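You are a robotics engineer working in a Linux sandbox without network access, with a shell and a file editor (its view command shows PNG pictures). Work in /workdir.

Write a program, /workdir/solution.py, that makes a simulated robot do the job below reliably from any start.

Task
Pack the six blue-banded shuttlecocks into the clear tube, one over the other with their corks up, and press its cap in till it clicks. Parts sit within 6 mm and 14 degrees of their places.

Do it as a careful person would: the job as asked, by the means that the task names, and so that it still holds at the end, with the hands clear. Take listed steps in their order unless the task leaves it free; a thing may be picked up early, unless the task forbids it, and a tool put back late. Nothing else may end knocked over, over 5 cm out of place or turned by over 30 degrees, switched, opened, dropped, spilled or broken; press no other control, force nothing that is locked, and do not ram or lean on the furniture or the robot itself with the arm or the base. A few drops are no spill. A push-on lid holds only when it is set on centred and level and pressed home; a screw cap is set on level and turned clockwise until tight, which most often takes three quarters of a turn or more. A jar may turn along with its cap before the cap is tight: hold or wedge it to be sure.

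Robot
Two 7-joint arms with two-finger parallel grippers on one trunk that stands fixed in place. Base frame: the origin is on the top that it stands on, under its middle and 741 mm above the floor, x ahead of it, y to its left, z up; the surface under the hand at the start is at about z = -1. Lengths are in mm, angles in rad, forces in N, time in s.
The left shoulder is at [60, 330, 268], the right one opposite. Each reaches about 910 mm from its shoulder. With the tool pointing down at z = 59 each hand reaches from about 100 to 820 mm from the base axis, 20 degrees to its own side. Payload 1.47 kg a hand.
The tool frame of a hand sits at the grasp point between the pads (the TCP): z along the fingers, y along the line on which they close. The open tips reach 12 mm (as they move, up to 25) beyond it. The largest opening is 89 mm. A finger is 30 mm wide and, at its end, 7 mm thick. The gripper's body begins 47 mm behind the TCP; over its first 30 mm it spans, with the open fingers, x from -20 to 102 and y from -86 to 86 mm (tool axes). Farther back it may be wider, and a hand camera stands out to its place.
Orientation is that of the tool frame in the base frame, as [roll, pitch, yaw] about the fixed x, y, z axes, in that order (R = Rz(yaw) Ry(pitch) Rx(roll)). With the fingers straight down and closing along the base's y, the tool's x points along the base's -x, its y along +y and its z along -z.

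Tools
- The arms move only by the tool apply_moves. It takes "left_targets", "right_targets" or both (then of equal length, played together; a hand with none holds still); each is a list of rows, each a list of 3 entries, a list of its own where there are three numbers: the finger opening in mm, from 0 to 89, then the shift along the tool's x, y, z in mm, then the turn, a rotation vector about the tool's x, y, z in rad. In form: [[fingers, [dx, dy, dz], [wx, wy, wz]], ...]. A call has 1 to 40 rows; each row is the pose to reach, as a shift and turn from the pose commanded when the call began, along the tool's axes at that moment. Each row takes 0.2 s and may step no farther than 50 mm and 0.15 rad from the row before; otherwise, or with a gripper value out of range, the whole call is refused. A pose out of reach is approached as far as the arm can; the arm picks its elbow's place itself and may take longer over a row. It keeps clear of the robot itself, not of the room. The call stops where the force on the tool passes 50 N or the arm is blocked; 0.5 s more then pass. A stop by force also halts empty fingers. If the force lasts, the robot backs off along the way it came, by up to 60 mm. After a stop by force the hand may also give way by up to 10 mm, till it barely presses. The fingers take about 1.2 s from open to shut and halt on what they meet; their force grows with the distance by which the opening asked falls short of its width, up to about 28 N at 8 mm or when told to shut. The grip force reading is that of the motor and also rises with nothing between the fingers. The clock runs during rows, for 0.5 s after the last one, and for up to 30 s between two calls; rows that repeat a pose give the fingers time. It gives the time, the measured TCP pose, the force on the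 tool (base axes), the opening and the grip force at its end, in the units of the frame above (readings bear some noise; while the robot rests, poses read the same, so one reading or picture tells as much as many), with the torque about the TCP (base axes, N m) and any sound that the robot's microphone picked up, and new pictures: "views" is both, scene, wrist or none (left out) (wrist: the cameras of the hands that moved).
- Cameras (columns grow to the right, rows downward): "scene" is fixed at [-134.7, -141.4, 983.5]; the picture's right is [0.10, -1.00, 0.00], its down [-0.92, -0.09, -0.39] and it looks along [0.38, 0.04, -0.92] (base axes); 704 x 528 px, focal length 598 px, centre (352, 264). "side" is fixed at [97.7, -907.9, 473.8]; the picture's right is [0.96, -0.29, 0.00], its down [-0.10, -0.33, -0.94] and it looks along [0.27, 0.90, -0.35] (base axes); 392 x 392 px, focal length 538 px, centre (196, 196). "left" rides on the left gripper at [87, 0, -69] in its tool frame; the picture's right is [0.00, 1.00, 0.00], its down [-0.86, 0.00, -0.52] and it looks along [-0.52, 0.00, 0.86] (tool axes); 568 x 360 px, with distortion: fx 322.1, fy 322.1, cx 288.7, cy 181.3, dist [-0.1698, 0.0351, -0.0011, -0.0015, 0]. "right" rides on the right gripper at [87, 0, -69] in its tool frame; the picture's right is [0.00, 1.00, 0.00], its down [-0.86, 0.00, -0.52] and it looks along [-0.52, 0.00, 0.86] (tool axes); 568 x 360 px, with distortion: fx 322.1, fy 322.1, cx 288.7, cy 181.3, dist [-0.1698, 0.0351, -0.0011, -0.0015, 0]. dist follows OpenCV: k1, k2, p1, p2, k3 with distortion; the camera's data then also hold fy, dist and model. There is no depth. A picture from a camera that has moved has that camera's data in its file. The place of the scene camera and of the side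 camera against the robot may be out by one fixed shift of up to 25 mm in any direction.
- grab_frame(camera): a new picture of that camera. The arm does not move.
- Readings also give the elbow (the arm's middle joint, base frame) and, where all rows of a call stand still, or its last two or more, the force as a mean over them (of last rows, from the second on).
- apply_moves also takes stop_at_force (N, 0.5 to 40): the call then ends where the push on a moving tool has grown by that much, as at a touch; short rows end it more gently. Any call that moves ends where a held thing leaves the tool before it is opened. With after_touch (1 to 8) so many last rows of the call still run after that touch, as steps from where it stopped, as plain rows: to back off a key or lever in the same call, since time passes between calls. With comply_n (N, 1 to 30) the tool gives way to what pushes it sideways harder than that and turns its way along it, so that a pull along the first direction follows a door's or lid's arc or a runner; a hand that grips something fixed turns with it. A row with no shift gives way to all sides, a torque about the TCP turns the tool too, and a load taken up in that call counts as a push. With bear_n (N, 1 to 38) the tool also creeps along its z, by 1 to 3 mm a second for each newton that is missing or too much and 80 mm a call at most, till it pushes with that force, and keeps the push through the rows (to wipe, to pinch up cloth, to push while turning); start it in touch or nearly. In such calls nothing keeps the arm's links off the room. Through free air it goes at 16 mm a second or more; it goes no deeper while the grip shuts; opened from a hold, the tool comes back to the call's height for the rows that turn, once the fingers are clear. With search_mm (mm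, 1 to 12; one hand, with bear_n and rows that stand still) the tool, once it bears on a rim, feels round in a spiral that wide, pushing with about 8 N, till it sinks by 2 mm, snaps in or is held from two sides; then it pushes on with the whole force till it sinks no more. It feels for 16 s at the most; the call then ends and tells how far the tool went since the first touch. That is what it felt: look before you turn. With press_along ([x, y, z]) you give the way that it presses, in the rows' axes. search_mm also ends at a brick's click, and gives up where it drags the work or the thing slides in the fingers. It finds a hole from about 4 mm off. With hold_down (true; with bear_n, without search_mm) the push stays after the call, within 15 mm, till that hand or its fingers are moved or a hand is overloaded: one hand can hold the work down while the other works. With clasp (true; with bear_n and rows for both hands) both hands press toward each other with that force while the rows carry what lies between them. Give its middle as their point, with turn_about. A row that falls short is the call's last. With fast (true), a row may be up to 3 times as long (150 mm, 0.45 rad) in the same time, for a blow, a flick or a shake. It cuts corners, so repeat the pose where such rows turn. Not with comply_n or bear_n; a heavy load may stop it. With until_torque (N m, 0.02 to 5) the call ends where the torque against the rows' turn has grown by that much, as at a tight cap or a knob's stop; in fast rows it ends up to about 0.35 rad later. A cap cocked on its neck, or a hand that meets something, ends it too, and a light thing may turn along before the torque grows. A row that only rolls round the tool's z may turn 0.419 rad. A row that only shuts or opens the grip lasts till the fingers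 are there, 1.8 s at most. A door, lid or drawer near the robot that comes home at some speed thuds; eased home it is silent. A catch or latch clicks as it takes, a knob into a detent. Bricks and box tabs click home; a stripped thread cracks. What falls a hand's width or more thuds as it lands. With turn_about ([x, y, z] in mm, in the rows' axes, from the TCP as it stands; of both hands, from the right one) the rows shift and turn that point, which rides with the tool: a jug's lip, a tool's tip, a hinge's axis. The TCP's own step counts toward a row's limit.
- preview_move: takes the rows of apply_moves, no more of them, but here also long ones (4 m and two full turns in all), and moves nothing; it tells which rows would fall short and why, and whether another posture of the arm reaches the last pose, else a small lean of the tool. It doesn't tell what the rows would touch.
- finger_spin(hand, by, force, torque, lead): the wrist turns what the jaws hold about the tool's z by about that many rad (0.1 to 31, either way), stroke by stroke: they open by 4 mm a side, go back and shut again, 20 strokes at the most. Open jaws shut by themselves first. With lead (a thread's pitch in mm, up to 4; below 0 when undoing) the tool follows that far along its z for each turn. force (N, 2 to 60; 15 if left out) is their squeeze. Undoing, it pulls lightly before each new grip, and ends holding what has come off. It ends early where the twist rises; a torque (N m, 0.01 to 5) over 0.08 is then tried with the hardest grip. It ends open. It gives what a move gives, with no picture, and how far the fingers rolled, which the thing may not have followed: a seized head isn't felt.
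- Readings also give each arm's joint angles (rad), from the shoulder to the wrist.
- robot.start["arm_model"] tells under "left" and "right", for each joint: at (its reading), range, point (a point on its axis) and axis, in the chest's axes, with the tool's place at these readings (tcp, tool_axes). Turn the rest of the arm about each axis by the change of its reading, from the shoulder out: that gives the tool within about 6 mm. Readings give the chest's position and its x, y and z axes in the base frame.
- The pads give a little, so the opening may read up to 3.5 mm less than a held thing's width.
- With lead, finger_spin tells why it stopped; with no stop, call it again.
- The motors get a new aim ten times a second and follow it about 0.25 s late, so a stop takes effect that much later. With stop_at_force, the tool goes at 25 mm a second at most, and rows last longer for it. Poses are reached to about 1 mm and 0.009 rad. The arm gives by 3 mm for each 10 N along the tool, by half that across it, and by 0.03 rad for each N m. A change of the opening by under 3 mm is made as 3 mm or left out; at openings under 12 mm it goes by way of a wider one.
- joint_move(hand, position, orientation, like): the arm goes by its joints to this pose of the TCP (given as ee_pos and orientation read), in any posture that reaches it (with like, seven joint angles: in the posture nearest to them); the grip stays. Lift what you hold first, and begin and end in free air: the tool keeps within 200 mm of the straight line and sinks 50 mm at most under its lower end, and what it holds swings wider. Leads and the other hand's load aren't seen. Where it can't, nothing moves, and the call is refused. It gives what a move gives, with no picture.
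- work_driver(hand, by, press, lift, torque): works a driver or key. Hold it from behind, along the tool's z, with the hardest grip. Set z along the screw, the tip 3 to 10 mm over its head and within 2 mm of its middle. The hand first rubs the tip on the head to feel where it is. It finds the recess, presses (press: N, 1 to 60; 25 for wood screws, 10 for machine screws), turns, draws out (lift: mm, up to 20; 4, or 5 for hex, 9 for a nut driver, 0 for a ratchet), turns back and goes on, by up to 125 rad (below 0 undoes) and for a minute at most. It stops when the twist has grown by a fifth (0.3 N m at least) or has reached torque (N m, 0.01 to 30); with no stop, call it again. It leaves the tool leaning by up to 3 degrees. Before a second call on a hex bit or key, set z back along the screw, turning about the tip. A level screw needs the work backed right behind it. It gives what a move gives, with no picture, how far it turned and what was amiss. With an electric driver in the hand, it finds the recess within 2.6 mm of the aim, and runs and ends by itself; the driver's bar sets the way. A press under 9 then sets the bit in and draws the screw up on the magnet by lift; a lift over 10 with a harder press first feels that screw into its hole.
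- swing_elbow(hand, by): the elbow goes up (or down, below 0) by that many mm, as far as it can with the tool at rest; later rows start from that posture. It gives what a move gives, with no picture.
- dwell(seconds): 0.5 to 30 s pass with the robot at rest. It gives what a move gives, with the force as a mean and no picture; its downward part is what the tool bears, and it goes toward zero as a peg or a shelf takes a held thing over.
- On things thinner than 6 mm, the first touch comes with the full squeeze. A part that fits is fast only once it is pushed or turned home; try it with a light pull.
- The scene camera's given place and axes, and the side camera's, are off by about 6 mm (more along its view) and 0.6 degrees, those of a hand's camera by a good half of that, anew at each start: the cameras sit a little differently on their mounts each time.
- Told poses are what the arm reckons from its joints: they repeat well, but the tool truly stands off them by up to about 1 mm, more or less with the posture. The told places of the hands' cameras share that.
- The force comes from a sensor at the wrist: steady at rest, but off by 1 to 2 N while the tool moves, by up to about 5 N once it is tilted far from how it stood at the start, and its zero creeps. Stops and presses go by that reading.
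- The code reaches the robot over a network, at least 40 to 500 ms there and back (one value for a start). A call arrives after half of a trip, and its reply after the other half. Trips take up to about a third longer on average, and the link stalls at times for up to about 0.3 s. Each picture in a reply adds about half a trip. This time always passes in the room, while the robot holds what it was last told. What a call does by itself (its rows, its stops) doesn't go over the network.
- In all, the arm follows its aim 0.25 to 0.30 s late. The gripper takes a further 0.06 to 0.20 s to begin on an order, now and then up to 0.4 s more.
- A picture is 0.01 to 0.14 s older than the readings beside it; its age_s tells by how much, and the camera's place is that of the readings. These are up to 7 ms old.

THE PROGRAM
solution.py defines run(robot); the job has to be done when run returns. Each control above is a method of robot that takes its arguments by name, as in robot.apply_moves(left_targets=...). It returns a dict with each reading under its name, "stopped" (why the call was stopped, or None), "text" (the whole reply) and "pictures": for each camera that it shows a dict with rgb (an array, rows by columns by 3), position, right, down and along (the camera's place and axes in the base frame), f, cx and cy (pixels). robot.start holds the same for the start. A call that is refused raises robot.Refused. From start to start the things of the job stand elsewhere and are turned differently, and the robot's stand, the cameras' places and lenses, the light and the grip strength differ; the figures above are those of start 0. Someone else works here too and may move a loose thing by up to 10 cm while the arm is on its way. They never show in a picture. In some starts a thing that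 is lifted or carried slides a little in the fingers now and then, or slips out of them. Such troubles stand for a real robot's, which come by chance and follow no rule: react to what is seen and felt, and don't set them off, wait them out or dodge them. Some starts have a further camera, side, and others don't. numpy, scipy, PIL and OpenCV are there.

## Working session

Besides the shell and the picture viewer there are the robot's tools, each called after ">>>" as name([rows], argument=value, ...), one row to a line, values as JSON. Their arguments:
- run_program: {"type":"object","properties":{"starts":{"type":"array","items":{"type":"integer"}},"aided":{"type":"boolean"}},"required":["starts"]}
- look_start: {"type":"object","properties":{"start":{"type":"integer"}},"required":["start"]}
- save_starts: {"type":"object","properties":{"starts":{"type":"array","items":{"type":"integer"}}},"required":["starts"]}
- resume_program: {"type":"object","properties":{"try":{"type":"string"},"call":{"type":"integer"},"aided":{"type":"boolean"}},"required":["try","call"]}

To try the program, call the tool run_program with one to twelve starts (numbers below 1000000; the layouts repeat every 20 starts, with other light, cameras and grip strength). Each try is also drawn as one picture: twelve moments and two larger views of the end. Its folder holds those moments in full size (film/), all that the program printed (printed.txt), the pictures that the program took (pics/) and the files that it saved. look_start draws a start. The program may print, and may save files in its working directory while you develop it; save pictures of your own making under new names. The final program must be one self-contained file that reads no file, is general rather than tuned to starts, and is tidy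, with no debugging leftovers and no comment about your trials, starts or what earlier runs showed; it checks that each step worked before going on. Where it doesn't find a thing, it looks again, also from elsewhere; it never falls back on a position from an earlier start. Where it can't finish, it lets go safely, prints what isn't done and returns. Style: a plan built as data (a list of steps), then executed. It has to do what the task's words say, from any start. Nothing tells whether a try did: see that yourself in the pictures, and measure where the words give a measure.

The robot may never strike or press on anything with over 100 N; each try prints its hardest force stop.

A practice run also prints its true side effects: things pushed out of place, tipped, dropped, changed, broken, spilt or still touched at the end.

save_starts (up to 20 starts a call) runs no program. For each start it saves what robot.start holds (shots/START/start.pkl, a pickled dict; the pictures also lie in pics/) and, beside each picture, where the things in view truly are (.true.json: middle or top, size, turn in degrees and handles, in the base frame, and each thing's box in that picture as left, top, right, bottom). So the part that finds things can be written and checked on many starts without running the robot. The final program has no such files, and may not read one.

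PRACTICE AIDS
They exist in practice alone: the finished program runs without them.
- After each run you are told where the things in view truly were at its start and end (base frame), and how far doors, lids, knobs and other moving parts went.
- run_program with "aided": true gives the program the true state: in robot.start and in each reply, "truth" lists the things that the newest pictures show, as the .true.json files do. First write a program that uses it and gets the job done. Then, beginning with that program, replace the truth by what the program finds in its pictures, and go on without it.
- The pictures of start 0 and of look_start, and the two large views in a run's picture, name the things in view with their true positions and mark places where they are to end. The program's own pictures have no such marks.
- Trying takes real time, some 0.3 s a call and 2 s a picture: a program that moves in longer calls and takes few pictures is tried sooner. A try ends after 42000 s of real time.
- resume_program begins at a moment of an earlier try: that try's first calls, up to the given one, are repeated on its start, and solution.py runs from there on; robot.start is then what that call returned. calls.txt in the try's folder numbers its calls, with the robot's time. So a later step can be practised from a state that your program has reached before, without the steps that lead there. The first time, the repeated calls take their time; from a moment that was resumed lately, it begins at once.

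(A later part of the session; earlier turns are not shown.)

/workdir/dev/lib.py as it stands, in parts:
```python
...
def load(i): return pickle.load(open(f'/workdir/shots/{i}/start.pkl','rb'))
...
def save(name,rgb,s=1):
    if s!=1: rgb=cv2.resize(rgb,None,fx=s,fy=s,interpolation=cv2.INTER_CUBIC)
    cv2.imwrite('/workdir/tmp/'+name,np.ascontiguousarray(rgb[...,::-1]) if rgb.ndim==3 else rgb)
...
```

```bash
cd /workdir/runs && ls | tail -12; for s in 21; do echo "=== $s"; grep -B14 "^pack\|^check" 027*start$s/full.txt | cut -c1-230; done
```

```text
026_start18
026_start21
026_start23
026_start24
026_start26
026_start27
027_start18
027_start21
027_start26
027_start29
027_start30
027_start31
=== 21
      shuttle [348.  -18.   65.1] [0. 0. 1.] -0.21 1.4
      shuttle [226.  138.   65.1] [0. 0. 1.] 0.64 1.36
      shuttle [ 172.  -336.    65.1] [0. 0. 1.] -0.27 1.28
      shuttle [246.  -10.   65.1] [0. 0. 1.] 0.18 1.13
      shuttle [394.   92.   65.1] [0. 0. 1.] 0.1 0.79
== pack shuttlecock 1
      chose right [ 330.6 -241.5   76.7] [5.76, -0.25, 0.0] 1008 of 41 gap 25 roll 0.6
   # 16 43.1 pick_shuttle/hover_at_best r [341.1, -247.1, 125.1] f-0.52 t-0.25 F [0.1, 0.2, -0.4] w 44.8 q [ 0.3 -0.3 -0.1  2.6  0.2  1.   0.6] 
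   # 17 pic 8 pack_next/pick_shuttle ['right']
      fit [ 325.  -238.2   65.1] [-3.   1.8  0. ] [0.0, 1.0, 0.49]
   # 18 46.9 take/creep r [329.8, -241.5, 87.5] f-0.52 t-0.25 F [0.3, 0.0, 0.1] w 44.8 q [ 0.3 -0.2 -0.1  2.7  0.2  0.9  0.6] 
   # 19 49.2 pick_shuttle/take r [328.4, -239.1, 77.6] f-0.52 t-0.25 F [0.2, 0.0, -0.1] w 44.8 q [ 0.3 -0.2 -0.1  2.7  0.2  0.8  0.6] 
   # 20 51.7 take/grip r [328.2, -239.3, 77.6] f-0.52 t-0.25 F [0.1, -0.1, -0.2] w 26.8 q [ 0.3 -0.2 -0.1  2.7  0.2  0.8  0.6] 
   # 21 55.4 pack_next/insert r [327.8, -238.7, 263.9] f-0.52 t-0.25 F [-0.1, 0.0, -0.3] w 21.7 q [ 0.3 -0.5 -0.1  2.4  0.1  1.4  0.7] 
pack shuttlecock 1: INJECTED drop in row 2
--
   # 127 pic 30 inspect_tube/look_into_tube ['right']
   # 128 275.2 inspect_tube/look_into_tube r [241.5, -146.6, 302.6] f0.65 t0.35 F [0.3, 0.0, -0.3] w 45.2 q [ 0.6 -1.1  0.1  2.7  0.1  1.2  0. ] 
   # 129 pic 31 inspect_tube/look_into_tube ['right']
      cap [ 308.6 -138.4  222.6] [-0.7  0.5 -7.5] 0.0 0.9 -0.04
      top [  3.8   1.2 -74. ] 0.95
== pack shuttlecock 5
      chose right [ 298.  -412.    77.1] [6.02, 0.0, 0.0] 1025 of 73 gap 30 roll 0.1
   # 131 282.7 pick_shuttle/hover_at_best r [297.1, -410.8, 125.8] f-0.27 t-0.00 F [0.1, -0.1, -0.1] w 45.2 q [ 0.  -0.7 -0.4  2.9 -0.3  0.9  0.2] 
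   # 132 pic 32 pack_next/pick_shuttle ['right']
      fit [ 300.6 -408.9   65.1] [2.6 3.1 0. ] [0.0, 1.0, 0.35]
   # 133 286.3 take/creep r [301.1, -409.1, 88.9] f-0.26 t-0.00 F [0.1, -0.1, -0.1] w 44.8 q [ 0.  -0.6 -0.4  3.  -0.3  0.7  0.2] 
   # 134 288.6 pick_shuttle/take r [300.5, -408.4, 77.3] f-0.27 t0.01 F [0.1, -0.1, 0.0] w 45.2 q [ 0.  -0.5 -0.4  3.  -0.3  0.7  0.2] 
   # 135 291.1 take/grip r [300.6, -408.4, 77.4] f-0.27 t0.01 F [0.1, -0.1, 0.2] w 26.4 q [ 0.  -0.5 -0.4  3.  -0.3  0.7  0.2] 
   # 136 294.9 pack_next/insert r [301.2, -407.9, 338.8] f-0.26 t0.01 F [-0.1, -0.1, -0.3] w 22.4 q [ 0.1 -0.8 -0.3  2.4 -0.2  1.6  0.2] 
pack shuttlecock 5: INJECTED drop in row 4
--
   # 180 399.7 set_down/let_go_at r [428.8, 72.2, 22.7] f2.62 t0.01 F [0.0, -0.2, -0.1] w 25.6 q [ 1.3  0.6 -0.5  1.9  0.5  0.7 -2.1] 
   # 181 401.4 let_go_at/grip r [428.8, 72.2, 22.8] f2.62 t0.01 F [0.1, -0.2, -0.1] w 44.8 q [ 1.3  0.6 -0.5  1.9  0.5  0.7 -2.1] 
   # 182 403.3 set_down/let_go_at r [429.1, 72.0, 72.3] f2.62 t0.01 F [0.0, -0.2, -0.3] w 44.8 q [ 1.4  0.5 -0.6  1.9  0.4  0.8 -2.1] 
      chose right [435.7  67.9  21.6] [2.62, 0.95, -0.0] 1018 of 46 gap 41 roll 2.5
   # 184 410.6 pick_shuttle/hover_at_best r [470.8, 47.7, 50.4] f2.62 t0.95 F [-0.2, 0.0, -0.7] w 44.8 q [ 0.7  1.  -0.4  1.2  1.   1.8 -2.6] 
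   # 185 pic 44 pack_next/pick_shuttle ['right']
      fit [423.1  75.4   6.4] [-1.2  0.9  0. ] [-0.54, 1.0, 0.55]
   # 186 414.5 take/creep r [442.5, 63.9, 29.5] f2.61 t0.95 F [0.2, 0.0, -0.7] w 44.8 q [ 0.8  1.  -0.4  1.4  1.1  1.7 -2.6] 
   # 187 417.1 pick_shuttle/take r [434.5, 68.6, 21.1] f2.61 t0.95 F [0.3, 0.0, -0.7] w 44.8 q [ 0.8  1.  -0.4  1.4  1.1  1.6 -2.6] 
   # 188 419.0 take/grip r [435.0, 68.5, 21.7] f2.60 t0.95 F [0.0, -1.5, 1.8] w 26.0 q [ 0.8  1.  -0.4  1.4  1.1  1.6 -2.6] 
      chose right [300.8  99.1  74.5] [4.19, -0.88, 0.0] 1023 of 102 gap 28 roll 0.0
   # 190 425.6 set_down/hover_at_best r [362.1, 73.6, 338.9] f-2.95 t0.00 F [0.1, -0.2, -0.7] w 26.0 q [ 1.4  0.1 -0.5  1.6  0.1  1.4 -2.4] 
   # 191 432.1 set_down/hover_at_best r [280.2, 65.5, 103.7] f-2.09 t-0.88 F [-0.3, -0.7, -0.5] w 26.0 q [-1.1 -0.4  2.1  2.8 -0.4 -0.9 -2.6] ['the right forearm leant on something, up to 15 N']
   # 192 433.5 set_down/let_go_at r [279.5, 66.0, 97.1] f-2.10 t-0.87 F [-0.3, -0.5, -0.5] w 26.0 q [-1.1 -0.5  2.1  2.8 -0.4 -0.9 -2.6] ['the right forearm leant on something, up to 54 N', 'hardest press of base, trunk or arm so 
pack shuttlecock 6: stopped in row 3 (right hand): the arm was blocked (forearm on something outside); the commanded pose is now the measured one
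   # 193 436.3 carry_out/free_hand r [281.6, 67.2, 267.1] f-2.10 t-0.86 F [-0.3, -0.7, -0.5] w 22.4 q [ 1.3 -0.4 -0.4  2.7 -1.2  0.  -2.2] ['the right forearm leant on something, up to 19 N', 'heard: thud', 'hardest press of base,
pack shuttlecock 6: stopped in row 5 (right hand): the held thing left the tool; the commanded pose is now the measured one
--
   # 210 484.3 pick_shuttle/hover_at_best r [395.7, 115.4, 72.0] f0.53 t0.00 F [0.1, 0.0, -0.2] w 45.2 q [ 1.   0.5 -0.1  1.9  0.1  0.8  0.4] ['hardest press of base, trunk or arm so far: 52 N', 'stops so far: 1']
   # 211 pic 51 pack_next/pick_shuttle ['right']
      fit [401.2 122.1   5.9] [1.2 4.1 0. ] [-2.72, 1.0, 0.46]
   # 212 488.1 take/creep r [397.0, 120.6, 33.1] f0.42 t0.00 F [-0.1, -0.1, 0.0] w 45.2 q [ 1.   0.6 -0.1  1.9  0.1  0.7  0.4] ['hardest press of base, trunk or arm so far: 52 N', 'stops so far: 1']
   # 213 490.7 pick_shuttle/take r [396.4, 120.1, 21.6] f0.42 t0.00 F [0.0, 0.0, -0.1] w 45.2 q [ 1.   0.6 -0.1  1.9  0.1  0.7  0.4] ['hardest press of base, trunk or arm so far: 52 N', 'stops so far: 1']
   # 214 492.6 take/grip r [396.4, 120.1, 21.6] f0.42 t0.00 F [0.0, -0.1, 0.0] w 26.0 q [ 1.   0.6 -0.1  1.9  0.1  0.7  0.4] ['hardest press of base, trunk or arm so far: 52 N', 'stops so far: 1']
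      chose right [428.8  71.9  22.1] [2.62, 0.0, 0.0] 2037 of 7 gap 30 roll 1.8
   # 216 501.1 set_down/hover_at_best r [428.3, 71.7, 71.3] f2.61 t-0.00 F [-0.1, -0.1, -0.2] w 26.0 q [ 0.8  0.5  0.   1.9 -0.   0.8 -1.8] ['hardest press of base, trunk or arm so far: 52 N', 'stops so far: 1']
   # 217 503.9 set_down/let_go_at r [429.7, 71.6, 35.7] f2.62 t-0.00 F [0.2, 0.1, 0.0] w 26.0 q [ 0.8  0.5  0.   1.9 -0.   0.7 -1.8] ['hardest press of base, trunk or arm so far: 52 N', 'stops so far: 1']
   # 218 506.4 set_down/let_go_at r [428.7, 72.2, 22.9] f2.62 t0.01 F [0.1, 0.0, 0.1] w 26.0 q [ 0.8  0.5  0.   1.9 -0.   0.7 -1.8] ['hardest press of base, trunk or arm so far: 52 N', 'stops so far: 1']
   # 219 508.1 let_go_at/grip r [428.7, 72.3, 22.9] f2.62 t0.01 F [0.1, -0.1, 0.2] w 44.8 q [ 0.8  0.5  0.   1.9 -0.   0.7 -1.8] ['hardest press of base, trunk or arm so far: 52 N', 'stops so far: 1']
   # 220 510.1 set_down/let_go_at r [428.5, 71.8, 72.7] f2.62 t0.01 F [0.1, 0.1, -0.2] w 44.8 q [ 0.8  0.4  0.   1.9 -0.   0.8 -1.8] ['hardest press of base, trunk or arm so far: 52 N', 'stops so far: 1']
      chose right [435.7  67.9  21.6] [2.62, 0.95, -0.0] 1018 of 46 gap 41 roll 2.5
   # 222 517.3 pick_shuttle/hover_at_best r [471.5, 48.8, 61.3] f2.62 t0.95 F [0.4, 0.1, -0.9] w 44.8 q [ 0.4  1.   0.1  1.3  0.7  1.6 -2.4] ['the right forearm leant on something, up to 16 N', 'hardest press of base, trunk or arm
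pack shuttlecock 6: stopped in row 29 (right hand): the arm was blocked; the commanded pose is now the measured one
--
   # 306 preview right hand would fall short: row 11, 12, 13, 14, 15 (row 11: the arm would meet the other arm; short by 59.0 mm and 0.0 rad; another posture of the arm reaches the last pose)
      chose right [359.4 112.   21.5] [-0.52, 0.0, -0.0] 992 of 49 gap 45 roll 1.5
   # 308 713.2 pick_shuttle/hover_at_best r [358.3, 112.7, 71.0] f-0.53 t-0.00 F [0.2, -0.1, 0.1] w 44.8 q [ 0.5  0.5  0.5  2.  -0.3  0.8  1.7] ['hardest press of base, trunk or arm so far: 52 N', 'stops so far: 2']
   # 309 pic 63 pack_next/pick_shuttle ['right']
      fit [364.  109.2   6.4] [ 0.3 -0.3  0. ] [2.6, 1.0, 0.48]
   # 310 716.9 take/creep r [360.2, 111.7, 34.0] f-0.53 t-0.00 F [0.1, -0.3, 0.0] w 44.8 q [ 0.5  0.6  0.5  2.  -0.4  0.7  1.8] ['hardest press of base, trunk or arm so far: 52 N', 'stops so far: 2']
   # 311 719.4 pick_shuttle/take r [360.0, 111.6, 21.5] f-0.54 t0.00 F [0.3, 0.0, -0.1] w 44.8 q [ 0.5  0.6  0.5  2.  -0.4  0.7  1.8] ['hardest press of base, trunk or arm so far: 52 N', 'stops so far: 2']
   # 312 721.6 take/grip r [359.9, 111.5, 21.4] f-0.54 t0.00 F [0.1, -0.4, 0.1] w 25.6 q [ 0.5  0.6  0.5  2.  -0.4  0.7  1.8] ['hardest press of base, trunk or arm so far: 52 N', 'stops so far: 2']
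      chose right [359.6 111.9  21.4] [5.76, 0.0, 0.0] 2035 of 7 gap 44 roll 1.5
   # 314 726.9 set_down/hover_at_best r [359.9, 111.7, 71.4] f-0.52 t0.00 F [0.2, -0.1, -0.1] w 25.6 q [ 0.5  0.5  0.5  2.  -0.3  0.8  1.7] ['hardest press of base, trunk or arm so far: 52 N', 'stops so far: 2']
   # 315 729.6 set_down/let_go_at r [359.7, 112.0, 34.8] f-0.53 t0.00 F [0.2, -0.1, -0.2] w 25.6 q [ 0.5  0.5  0.5  2.  -0.4  0.7  1.8] ['hardest press of base, trunk or arm so far: 52 N', 'stops so far: 2']
   # 316 732.1 set_down/let_go_at r [359.2, 111.9, 22.7] f-0.52 t0.00 F [0.3, 0.0, 0.0] w 25.6 q [ 0.5  0.6  0.5  2.  -0.4  0.7  1.8] ['hardest press of base, trunk or arm so far: 52 N', 'stops so far: 2']
   # 317 733.9 let_go_at/grip r [359.0, 111.9, 22.6] f-0.52 t0.00 F [0.2, 0.0, -0.1] w 44.8 q [ 0.5  0.6  0.5  2.  -0.4  0.7  1.8] ['hardest press of base, trunk or arm so far: 52 N', 'stops so far: 2']
   # 318 735.9 set_down/let_go_at r [359.4, 111.4, 72.6] f-0.52 t0.00 F [0.2, 0.0, -0.4] w 44.8 q [ 0.5  0.5  0.5  2.  -0.3  0.8  1.7] ['hardest press of base, trunk or arm so far: 52 N', 'stops so far: 2']
pack shuttlecock 6: the stack does not grow
--
      fit [364.1 109.    5.9] [ 0.1 -1.   0. ] [2.61, 1.0, 0.48]
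   # 337 784.6 take/creep r [359.7, 111.6, 33.4] f2.61 t0.00 F [0.1, -0.2, 0.0] w 44.8 q [ 0.8  0.5  0.2  2.  -0.2  0.7 -1.5] ['hardest press of base, trunk or arm so far: 52 N', 'stops so far: 2']
   # 338 787.1 pick_shuttle/take r [359.8, 111.9, 21.3] f2.61 t0.01 F [0.1, -0.3, -0.3] w 44.8 q [ 0.8  0.5  0.2  2.  -0.1  0.7 -1.5] ['hardest press of base, trunk or arm so far: 52 N', 'stops so far: 2']
   # 339 788.9 take/grip r [359.8, 111.9, 21.5] f2.61 t0.01 F [0.2, -0.2, -0.1] w 25.6 q [ 0.8  0.5  0.2  2.  -0.1  0.7 -1.5] ['hardest press of base, trunk or arm so far: 52 N', 'stops so far: 2']
      chose right [428.9  71.9  22. ] [5.76, 0.0, 0.0] 2008 of 6 gap 30 roll 1.4
   # 341 794.9 set_down/hover_at_best r [396.1, 92.7, 338.7] f0.97 t0.00 F [-0.1, -0.1, -0.2] w 25.6 q [ 0.8  0.2  0.1  1.4 -0.   1.5 -0.1] ['hardest press of base, trunk or arm so far: 52 N', 'stops so far: 2']
   # 342 800.0 set_down/hover_at_best r [429.4, 71.8, 72.4] f-0.52 t0.00 F [0.0, -0.2, -0.4] w 25.6 q [ 0.9  0.4 -0.1  1.9  0.   0.8  1.3] ['hardest press of base, trunk or arm so far: 52 N', 'stops so far: 2']
   # 343 802.7 set_down/let_go_at r [428.5, 72.8, 35.0] f-0.53 t0.00 F [0.0, -0.2, -0.4] w 25.6 q [ 0.9  0.5 -0.1  1.9  0.   0.7  1.3] ['hardest press of base, trunk or arm so far: 52 N', 'stops so far: 2']
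   # 344 805.3 set_down/let_go_at r [429.3, 70.9, 23.5] f-0.52 t-0.00 F [0.1, -0.2, -0.1] w 25.6 q [ 0.9  0.5 -0.1  1.9  0.1  0.7  1.3] ['hardest press of base, trunk or arm so far: 52 N', 'stops so far: 2']
   # 345 807.2 let_go_at/grip r [429.1, 71.0, 22.3] f-0.52 t-0.00 F [0.0, -0.4, -0.2] w 44.8 q [ 0.9  0.5 -0.1  1.9  0.1  0.7  1.3] ['hardest press of base, trunk or arm so far: 52 N', 'stops so far: 2']
   # 346 809.1 set_down/let_go_at r [428.5, 71.1, 72.9] f-0.52 t-0.00 F [0.0, -0.3, -0.5] w 44.8 q [ 0.9  0.4 -0.1  1.9  0.1  0.8  1.3] ['hardest press of base, trunk or arm so far: 52 N', 'stops so far: 2']
      chose right [435.7  67.9  21.6] [2.62, 0.95, -0.0] 998 of 46 gap 41 roll 2.5
   # 348 815.7 pick_shuttle/hover_at_best r [459.5, 54.8, 338.6] f1.74 t0.00 F [-0.1, -0.1, -0.3] w 44.8 q [ 0.6  0.3  0.1  1.4 -0.   1.5 -0.9] ['hardest press of base, trunk or arm so far: 52 N', 'stops so far: 2']
   # 349 821.8 pick_shuttle/hover_at_best r [470.4, 47.7, 66.8] f2.62 t0.95 F [0.1, -0.3, -0.8] w 44.8 q [ 0.3  0.9  0.2  1.3  0.6  1.5 -2.3] ['the right forearm leant on something, up to 46 N', 'hardest press of base, trunk or ar
pack shuttlecock 6: stopped in row 26 (right hand): the arm was blocked (forearm on something outside); the commanded pose is now the measured one
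```

```bash
cd /workdir/runs && for s in 26 29; do echo "=== $s"; grep -B5 "^pack\|^check" 027*start$s/full.txt | cut -c1-200; done; cat /workdir/dev/t27.py; cat /workdir/dev/t24.py
```

```text
=== 26
      fit [ 283.  -274.6   60.6] [1.  3.4 0. ] [0.0, 1.0, 0.5]
   # 18 39.9 take/creep r [287.9, -278.5, 83.5] f-0.78 t-0.25 F [-0.7, 0.3, 0.6] w 44.7 q [ 0.4 -0.5 -0.3  2.9  0.1  0.8  0.8] ['head pan, tilt: [-0.22, 1.169]']
   # 19 41.9 pick_shuttle/take r [284.7, -277.2, 72.5] f-0.79 t-0.25 F [-0.7, 0.4, 0.9] w 44.7 q [ 0.4 -0.4 -0.3  2.9  0.1  0.8  0.8] ['head pan, tilt: [-0.22, 1.169]']
   # 20 43.4 take/grip r [284.8, -277.2, 72.5] f-0.79 t-0.25 F [-0.9, 0.4, 0.8] w 26.0 q [ 0.4 -0.4 -0.3  2.9  0.1  0.8  0.8] ['head pan, tilt: [-0.22, 1.169]']
   # 21 47.0 pack_next/insert r [284.9, -276.4, 334.6] f-0.79 t-0.25 F [-0.7, 0.6, 0.5] w 22.1 q [ 0.4 -0.7 -0.2  2.3  0.1  1.7  1. ] ['head pan, tilt: [-0.22, 1.169]']
pack shuttlecock 1: INJECTED drop in row 5
--
      fit [341.   61.8  60.6] [ 3.  -2.2  0. ] [0.0, 0.97, 0.4]
   # 101 199.8 take/creep r [341.6, 61.8, 85.7] f1.05 t0.00 F [0.2, 0.1, -0.1] w 45.1 q [ 0.9  0.2  0.1  2.2 -0.   0.7 -0.1] ['head pan, tilt: [-0.22, 1.169]']
   # 102 202.0 pick_shuttle/take r [340.6, 61.6, 72.0] f1.04 t0.00 F [-0.1, 0.1, -0.5] w 45.1 q [ 0.9  0.3  0.1  2.2 -0.   0.7 -0.1] ['head pan, tilt: [-0.22, 1.169]']
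   # 103 203.6 take/grip r [340.7, 61.7, 72.2] f1.04 t0.00 F [-0.1, 0.3, 0.1] w 26.9 q [ 0.9  0.3  0.1  2.2 -0.   0.7 -0.1] ['head pan, tilt: [-0.22, 1.169]']
   # 104 208.1 pack_next/insert r [340.8, -10.6, 334.5] f0.92 t-0.00 F [0.1, 0.1, 0.2] w 21.6 q [ 0.8 -0.2  0.1  1.9  0.   1.4 -0.1] ['head pan, tilt: [-0.22, 1.169]']
pack shuttlecock 4: INJECTED drop in row 7
--
      chose left [534.7 101.3  16.7] [-0.79, 0.95, -0.0] 1007 of 22 gap 26 roll 0.0
   # 161 323.4 pick_shuttle/hover_at_best l [507.3, 129.1, 46.8] f-0.78 t0.95 F [-0.8, -0.4, 0.7] w 44.7 q [ 1.1  0.4 -0.8  2.5  2.4  0.8 -2.6] ['head pan, tilt: [-0.22, 1.169]']
   # 162 pic 42 pack_next/pick_shuttle ['left']
      fit [547.6  91.8   1.4] [ 3.6 -0.2  0. ] [2.44, 1.0, 0.54]
   # 163 326.4 take/creep l [527.3, 108.5, 25.8] f-0.70 t0.95 F [-1.5, -1.0, 0.8] w 44.7 q [ 1.1  0.5 -0.7  2.4  2.6  0.8 -2.6] ['head pan, tilt: [-0.22, 1.169]', 'TOUCH']
pack shuttlecock 6: the hand met something on its way
--
      chose right [540.6  91.6  18. ] [-0.75, 0.0, 0.14] 989 of 22 gap 50 roll 1.4
   # 178 360.8 pick_shuttle/hover_at_best r [536.3, 87.1, 68.7] f-0.74 t0.00 F [0.1, 0.5, -0.4] w 44.7 q [ 0.5  0.6  0.2  1.7 -0.2  0.7  1.6] ['head pan, tilt: [-0.22, 1.169]']
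   # 179 pic 49 pack_next/pick_shuttle ['right']
      fit [547.6  91.6   1.4] [1.6 1.6 0. ] [2.44, 1.0, 0.5]
   # 180 363.5 take/creep r [538.9, 93.3, 45.5] f-0.66 t0.00 F [-1.8, 0.1, 0.0] w 44.7 q [ 0.5  0.7  0.2  1.6 -0.2  0.7  1.5] ['head pan, tilt: [-0.22, 1.169]', 'TOUCH']
pack shuttlecock 6: the hand met something on its way
--
      chose left [534.7  99.3  16.7] [-0.79, 0.95, -0.0] 987 of 24 gap 28 roll 0.0
   # 197 407.9 pick_shuttle/hover_at_best l [507.3, 127.4, 46.7] f-0.78 t0.96 F [-0.5, -0.7, -0.1] w 44.7 q [ 2.2 -1.4 -1.9  2.6  0.4 -0.8 -1.7] ['head pan, tilt: [-0.22, 1.169]']
   # 198 pic 56 pack_next/pick_shuttle ['left']
      fit [548.   91.5   1.4] [4.  1.5 0. ] [2.44, 1.0, 0.54]
   # 199 410.9 take/creep l [527.3, 109.1, 26.0] f-0.71 t0.95 F [-1.8, -0.7, -0.3] w 44.7 q [ 2.3 -1.4 -1.9  2.5  0.4 -0.9 -1.6] ['head pan, tilt: [-0.22, 1.169]', 'TOUCH']
pack shuttlecock 6: the hand met something on its way
   # 200 413.2 carry_out/free_hand l [526.7, 109.2, 335.7] f-0.71 t0.95 F [-1.0, -0.9, 0.4] w 44.7 q [ 2.  -0.8 -1.1  2.1  1.8 -0.7 -2.3] ['head pan, tilt: [-0.22, 1.169]']
   # 201 415.6 survey/look_from_above l [527.6, 109.6, 334.8] f-0.70 t0.21 F [-0.9, -0.7, 0.0] w 44.7 q [ 3.1 -0.9 -1.7  1.   2.2 -1.7 -2.9] ['left hand out of reach, approached as far as the arm can:
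pack shuttlecock 6: a pose is out of reach
   # 202 416.6 carry_out/free_hand l [527.7, 109.8, 334.8] f-0.70 t0.21 F [-0.9, -0.6, 0.0] w 44.7 q [ 3.1 -0.9 -1.7  1.   2.2 -1.7 -2.9] ['head pan, tilt: [-0.22, 1.169]']
   # 203 419.4 survey/look_from_above l [430.0, 170.7, 440.2] f-0.00 t0.20 F [-0.9, -0.5, -0.2] w 44.7 q [ 3.1 -0.3 -2.3  1.1  2.8 -1.7 -2.5] ['head pan, tilt: [-0.22, 1.169]']
   # 204 pic 57 survey/look_from_above ['left']
   # 205 422.7 use/park l [342.4, 505.9, 419.4] f0.57 t0.01 F [-0.6, -0.5, -0.4] w 44.7 q [ 1.8 -0.1 -2.2  1.4  3.1 -1.7 -3. ] ['left hand out of reach, approached as far as the arm can: row 13 (row 1
pack shuttlecock 6: a pose is out of reach
=== 29
      fit [ 255.1 -166.3   63.9] [ 3.1 -2.3  0. ] [0.0, 0.98, 0.35]
   # 38 90.8 take/creep r [255.6, -165.5, 87.7] f-0.00 t-0.00 F [0.5, 0.3, -0.1] w 44.7 q [ 0.4 -0.5  0.3  3.   0.2  0.7  0.5] 
   # 39 93.1 pick_shuttle/take r [255.4, -166.2, 75.5] f-0.00 t-0.00 F [0.5, 0.3, 0.1] w 44.7 q [ 0.4 -0.5  0.3  3.   0.2  0.6  0.5] 
   # 40 95.1 take/grip r [255.5, -166.1, 75.6] f-0.00 t-0.00 F [0.5, 0.4, 0.2] w 26.0 q [ 0.4 -0.5  0.3  3.   0.2  0.6  0.5] 
   # 41 98.5 pack_next/insert r [254.9, -166.4, 225.7] f-0.00 t-0.00 F [0.6, 0.2, -0.2] w 22.1 q [ 0.4 -0.8  0.2  2.7  0.2  1.3  0.5] 
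pack shuttlecock 2: INJECTED drop in row 1
--
      fit [ 155.  -183.9   63.9] [ 3.  -1.9  0. ] [0.0, 1.0, 0.47]
   # 101 238.5 take/creep r [158.2, -178.5, 86.7] f1.04 t-0.25 F [0.5, 0.0, 0.0] w 44.7 q [ 0.9 -0.6  0.1  3.   0.1  1.  -0.1] 
   # 102 240.9 pick_shuttle/take r [156.4, -181.5, 75.4] f1.05 t-0.24 F [0.5, 0.4, 0.1] w 44.7 q [ 0.9 -0.6  0.1  3.   0.1  1.  -0.1] 
   # 103 242.8 take/grip r [156.4, -181.5, 75.5] f1.05 t-0.24 F [0.6, 0.3, 0.1] w 26.5 q [ 0.9 -0.6  0.1  3.   0.1  1.  -0.1] 
   # 104 246.5 pack_next/insert r [162.7, -171.0, 300.5] f1.05 t-0.25 F [0.5, -0.1, 0.0] w 22.5 q [ 0.9 -0.8  0.1  2.5  0.   1.7 -0.1] 
pack shuttlecock 4: INJECTED drop in row 3
--
== pack shuttlecock 6
   # 159 374.5 use/park r [334.1, -516.0, 419.1] f-0.60 t0.00 F [0.0, 0.3, 0.4] w 44.7 q [ 0.1 -0.5 -0.5  1.9 -0.2  1.7  0.3] 
   # 160 preview left hand would fall short: row 16, 17, 18, 19 (row 16: the arm would meet the robot's body; short by 7.0 mm and 0.0 rad; no clear posture reaches the last pose from here; it does wit
   # 161 preview left hand would fall short: row 10, 11, 12, 13, 14, 15, 16, 17, 18, 19 (row 10: joint 7 at its end (1 is at the shoulder); short by 8.0 mm and 0.401 rad; no clear posture reaches the 
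   # 162 preview left hand would fall short: row 10, 11, 12, 13, 14, 15, 16, 17, 18, 19 (row 10: the arm would meet the robot's body; short by 8.0 mm and 0.471 rad; no clear posture reaches the last p
pack shuttlecock 6: no hand has room to get there
--
      shuttle [370.  -54.   63.9] [0. 0. 1.] 0.12 0.45
   # 176 412.3 use/park r [332.8, -516.2, 419.1] f-0.60 t0.00 F [0.1, -0.1, 0.6] w 45.1 q [ 0.2 -0.5 -0.5  1.9 -0.3  1.7  0.3] 
   # 177 preview left hand would fall short: row 18, 19 (row 18: the arm would meet the robot's body; short by 52.0 mm and 0.0 rad; no clear posture reaches the last pose from here; it does with the t
   # 178 preview left hand would fall short: row 10, 11, 12, 13, 14, 15, 16, 17, 18, 19 (row 10: joint 7 at its end (1 is at the shoulder); short by 7.0 mm and 0.401 rad; no clear posture reaches the 
   # 179 preview left hand would fall short: row 10, 11, 12, 13, 14, 15, 16, 17, 18, 19 (row 10: the arm would meet the robot's body; short by 8.0 mm and 0.471 rad; no clear posture reaches the last p
pack shuttlecock 6: no hand has room to get there
--
   # 200 468.6 hover_at_best/creep r [203.4, -311.0, 65.6] f-0.79 t-0.50 F [-0.4, 0.1, 0.3] w 44.7 q [ 0.1 -0.5 -0.4  3.   0.   1.   0.5] 
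   # 201 pic 54 pack_next/pick_shuttle ['right']
      fit [ 175.  -286.2    4.7] [-5.   1.8  0. ] [-0.88, 1.0, 0.46]
   # 202 472.5 take/creep r [184.8, -297.5, 33.1] f-0.88 t-0.50 F [0.0, 0.1, 0.3] w 44.7 q [ 0.1 -0.5 -0.5  3.1  0.1  0.9  0.6] 
   # 203 474.3 pick_shuttle/take r [183.7, -296.3, 30.6] f-0.88 t-0.50 F [-0.2, -0.1, 0.1] w 44.7 q [ 0.1 -0.5 -0.5  3.1  0.1  0.9  0.6] ["right hand out of reach, approached as far as the arm can: ro
pack shuttlecock 6: a pose is out of reach
--
   # 226 537.3 hover_at_best/creep r [204.4, -311.3, 66.0] f-0.79 t-0.50 F [0.1, 0.0, 0.5] w 44.7 q [ 0.2 -0.5 -0.5  3.   0.   1.   0.6] 
   # 227 pic 61 pack_next/pick_shuttle ['right']
      fit [ 175.2 -286.1    4.7] [-4.8  1.9  0. ] [-0.88, 1.0, 0.46]
   # 228 541.1 take/creep r [184.6, -297.3, 32.9] f-0.88 t-0.50 F [0.0, 0.1, 0.4] w 44.7 q [ 0.2 -0.5 -0.5  3.1  0.1  0.9  0.6] 
   # 229 542.9 pick_shuttle/take r [183.9, -296.6, 30.5] f-0.88 t-0.50 F [-0.2, 0.0, 0.4] w 44.7 q [ 0.2 -0.5 -0.5  3.1  0.1  0.8  0.6] ["right hand out of reach, approached as far as the arm can: row
pack shuttlecock 6: a pose is out of reach
--
   # 252 604.1 hover_at_best/creep r [202.5, -310.8, 66.2] f-0.79 t-0.50 F [-0.1, 0.1, 0.4] w 44.7 q [ 0.2 -0.6 -0.6  3.  -0.   1.   0.6] 
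   # 253 pic 68 pack_next/pick_shuttle ['right']
      fit [ 175.4 -286.2    4.7] [-4.6  1.8  0. ] [-0.88, 1.0, 0.46]
   # 254 607.9 take/creep r [185.0, -298.0, 32.2] f-0.89 t-0.50 F [-0.2, -0.1, 0.5] w 44.7 q [ 0.2 -0.5 -0.6  3.1 -0.   0.9  0.6] 
   # 255 609.8 pick_shuttle/take r [183.4, -296.7, 30.3] f-0.89 t-0.50 F [-0.2, -0.2, 0.5] w 44.7 q [ 0.2 -0.5 -0.6  3.1  0.   0.8  0.6] ["right hand out of reach, approached as far as the arm can: ro
pack shuttlecock 6: a pose is out of reach
from t24 import *
for d in sorted(glob.glob('../runs/017_*')+glob.glob('../runs/024_*')+glob.glob('../runs/026_*')):
    job=mkjob(os.path.basename(d));room=job.room;F=job.free_spots(None);n={}
    for side,h in job.hands.items():
        n[side]=0
        for spot in F[::2]:
            for f in BEARINGS[::2]:
                s=S.Shuttle(spot+35*heading(f)+13*UP,heading(f,LYING_SLOPE))
                n[side]+=job.merit(h,next(S.shuttle_grasps(s))[0],None)>950
    room.shuttles=job.all
    print(d[8:],len(F),{k:int(v) for k,v in n.items()},[int(max(job.merit(h,p,s)-c for p,c,_ in S.shuttle_grasps(s) for h in job.hands.values())) for s in job.all if s.blueness>0])
from rl import *
import sol as S,os
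class Rb: pass
def mkjob(name):
    r=Run(name);rb=Rb();rb.start=r.L[0][1];job=S.Job(rb)
    job.room=room=S.Room(r.rim,[r.view(i) for i in(1,2,3)],[h.shoulder for h in job.hands.values()])
    E=r.events('shuttle');sh=[vec(l) for i,l in E if i==E[0][0]]
    job.all=[S.Shuttle(s[:3],UP,s[6]) for s in sh]
    job.spots=np.mean(list(itertools.combinations_with_replacement([np.r_[s[:2],room.table] for s in sh],2)),axis=1)
    room.shuttles=[s for s in job.all if s.blueness<0];room.cap=np.r_[vec(r.events('cap votes')[0][1])[:2],room.table+9.5]
    return job
def samples(job,n,rng):
    room=job.room;blue=[s for s in job.all if s.blueness>0]
    while n:
        b=blue[rng.integers(len(blue))];u=rng.uniform()*(rng.uniform()<.4)
        m=b.cork*(1-u)+room.rim*u+rng.normal(0,45,3);ax=heading(rng.uniform(0,7),LYING_SLOPE)
        s=S.Shuttle(np.r_[(m+30*ax)[:2],room.table+12.8],ax,1)
        if room.clearance(np.array([np.r_[s.cork,10],np.r_[s.at(-60),25]]),None)>0 and room.is_open(s.cork): n-=1;yield s
if __name__=='__main__':
  rng=np.random.default_rng(1);T=[]
  for d in sorted(glob.glob('../runs/017_*')+glob.glob('../runs/024_*')):
    job=mkjob(os.path.basename(d))
    for s in samples(job,10,rng):
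        f=bearing(-s.axis);row=[]
        def best(opts):
            g=-99
            for fa,t,b in opts:
                p=S.pose_with(np.array([5*np.cos(fa-f)-10*np.sin(t),0,16]),s.cork,fa,t,b)
                for h in job.hands.values():
                    if np.isfinite(h.strain(p)) and h.stretch(job.above(p))<0: g=max(g,job.gap(h,p,None))
            return g
        ft=[(f,t) for t in(-.5,-.25,0,.3,.6,.95)]+[(f+np.pi,t) for t in(-.55,-.3,0,.25,.5)]
        row.append(best([(f,.95,0),(f,0,0),(f+np.pi,0,0)]))
        row.append(best([(a,t,0) for a,t in ft]) if row[-1]<15 else row[-1])
        row.append(best([(a,t,b) for a,t in ft for b in(0,-.3,.3)]) if row[1]<15 else row[1])
        row.append(best([(a+y,t,0) for a,t in ft for y in(0,-.35,.35)]) if row[1]<15 else row[1])
        row.append(best([(a+y,t,b) for a,t in ft for y in(0,-.35,.35) for b in(0,-.3,.3)]) if row[2]<15 else row[2])
        row.append(best([(a,t,0) for a in BEARINGS for t in(-.55,-.3,0,.3,.6)]) if row[1]<15 else row[1])
        T.append(row)
  T=np.array(T);print('now tilt bank yaw both any');print((T>2).mean(0),(T>8).mean(0),(T>-8).mean(0))
```

```bash
cd /workdir/dev && python -c "
import pickle
s=pickle.load(open('/workdir/shots/0/start.pkl','rb'))
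import numpy as np
m=s['arm_model']['left']
for k in m: print(k, np.round(m[k],2).tolist())
"; ls /workdir/runs/027_start26 /workdir/runs/027_start26/film
```

```text
at [0.71, -0.3, 0.1, 1.88, 0.03, 1.56, -2.34]
range [[-3.05, 3.05], [-2.02, 2.06], [-3.05, 3.05], [-0.05, 3.16], [-3.05, 3.05], [-1.66, 3.11], [-3.05, 3.05]]
point [[60.0, 330.0, 0.0], [60.0, 330.0, 0.0], [-6.0, 386.7, 279.8], [28.4, 350.2, 295.3], [264.3, 100.8, 369.1], [264.3, 100.8, 369.1], [316.9, 46.0, 272.0]]
axis [[0.0, 0.0, -1.0], [0.65, 0.76, 0.0], [0.23, -0.19, -0.95], [0.72, 0.69, 0.03], [-0.69, 0.72, 0.01], [0.72, 0.69, 0.0], [0.0, -0.0, 1.0]]
/workdir/runs/027_start26:
calls.txt
film
film.png
full.txt
log.pkl
pics
printed.txt
solution.py

/workdir/runs/027_start26/film:
00_0s.png
01_29s.png
02_59s.png
03_77s.png
04_103s.png
05_135s.png
06_173s.png
07_223s.png
08_272s.png
09_323s.png
10_385s.png
11_426s.pngTraceback (most recent call last):
  File "<string>", line 6, in <module>
    for k in m: print(k, np.round(m[k],2).tolist())
                         ~~~~~~~~^^^^^^^^
    return _wrapfunc(a, 'round', decimals=decimals, out=out)
    return _wrapit(obj, method, *args, **kwds)
    result = getattr(arr, method)(*args, **kwds)
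numpy._core._exceptions._UFuncOutputCastingError: Cannot cast ufunc 'multiply' output from dtype('float64') to dtype('bool') with casting rule 'same_kind'
```

```bash
cd /workdir/runs/027_start26 && ls pics | sed -n '40,52p'; python -c "
from PIL import Image
import glob
P=sorted(glob.glob('pics/*.png'))
print(len(P))
a=Image.open('film/09_323s.png');print(a.size)
a.save('/workdir/tmp/a.png')
"; cat /workdir/dev/rl.py
```

```text
059_right.png
071_right.json
071_right.png
073_right.json
073_right.png
077_right.json
077_right.png
083_right.json
083_right.png
095_right.json
095_right.png
097_right.json
097_right.png
62
(640, 400)
from t5 import *
import re,sys,io,contextlib,glob
def hidef(v,t,R,w):
    inner, tip = w / 2 - 1, fingertip(w) + 2
    finger = np.array([(x, inner + y, z) for x in (-17, 16) for y, z in ((0, tip), (10, tip), (0, -45), (32, -45))])
    for side in (1, -1): v.hide(t + (finger * [1, side, 1]) @ R.T)
vec=lambda s:np.array([float(x) for x in re.findall(r'-?\d+\.?\d*',s)])
class Run:
    def __init__(s,name):
        s.L=pickle.load(open(f'../runs/{name}/log.pkl','rb'));s.lines=open(f'../runs/{name}/full.txt').read().split('\n')
        s.MM={'left':[],'right':[]};s.ev=[];s.rim=None
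        for n,l in enumerate(s.lines):
            m=re.search(r"pic (\d+) (\S+) \['(\w+)",l)
            if m: i,h=int(m[1]),m[3]
            if l.startswith('      mount ['): s.MM[h].append(vec(l))
            if l.startswith('      rim ['): s.rim=vec(l)[:3];s.shift=vec(l)[-3:]
            if l.startswith('      '): s.ev.append((i,l.strip()))
    def pic(s,i): return list(s.L[i][1]['pictures'].values())[0]
    def tool(s,i): d=s.L[i][1];return tool(d,list(d['pictures'])[0])
    def view(s,i):
        h=list(s.L[i][1]['pictures'])[0]
        if h not in s.MM: return View(s.pic(i),s.shift)
        t,R,w=s.tool(i);v=View(s.pic(i),R@np.median(s.MM[h] or [np.zeros(3)],0));hidef(v,t,R,w);return v
    def events(s,pre): return [(i,l) for i,l in s.ev if l.startswith(pre)]
def crop(p,v,at,outl,half=70,s=2,text=''):
    u=v.project(at).astype(int);u=np.clip(u,half,v.size-half)
    im=draw(p,v,outl,(u[0]-half,u[1]-half,u[0]+half,u[1]+half),s);cv2.putText(im,text,(2,12),0,.42,(255,255,0),1);return im
def quiet(f,*a,**k):
    o=io.StringIO()
    with contextlib.redirect_stdout(o): r=f(*a,**k)
    return r,o.getvalue().strip()
```

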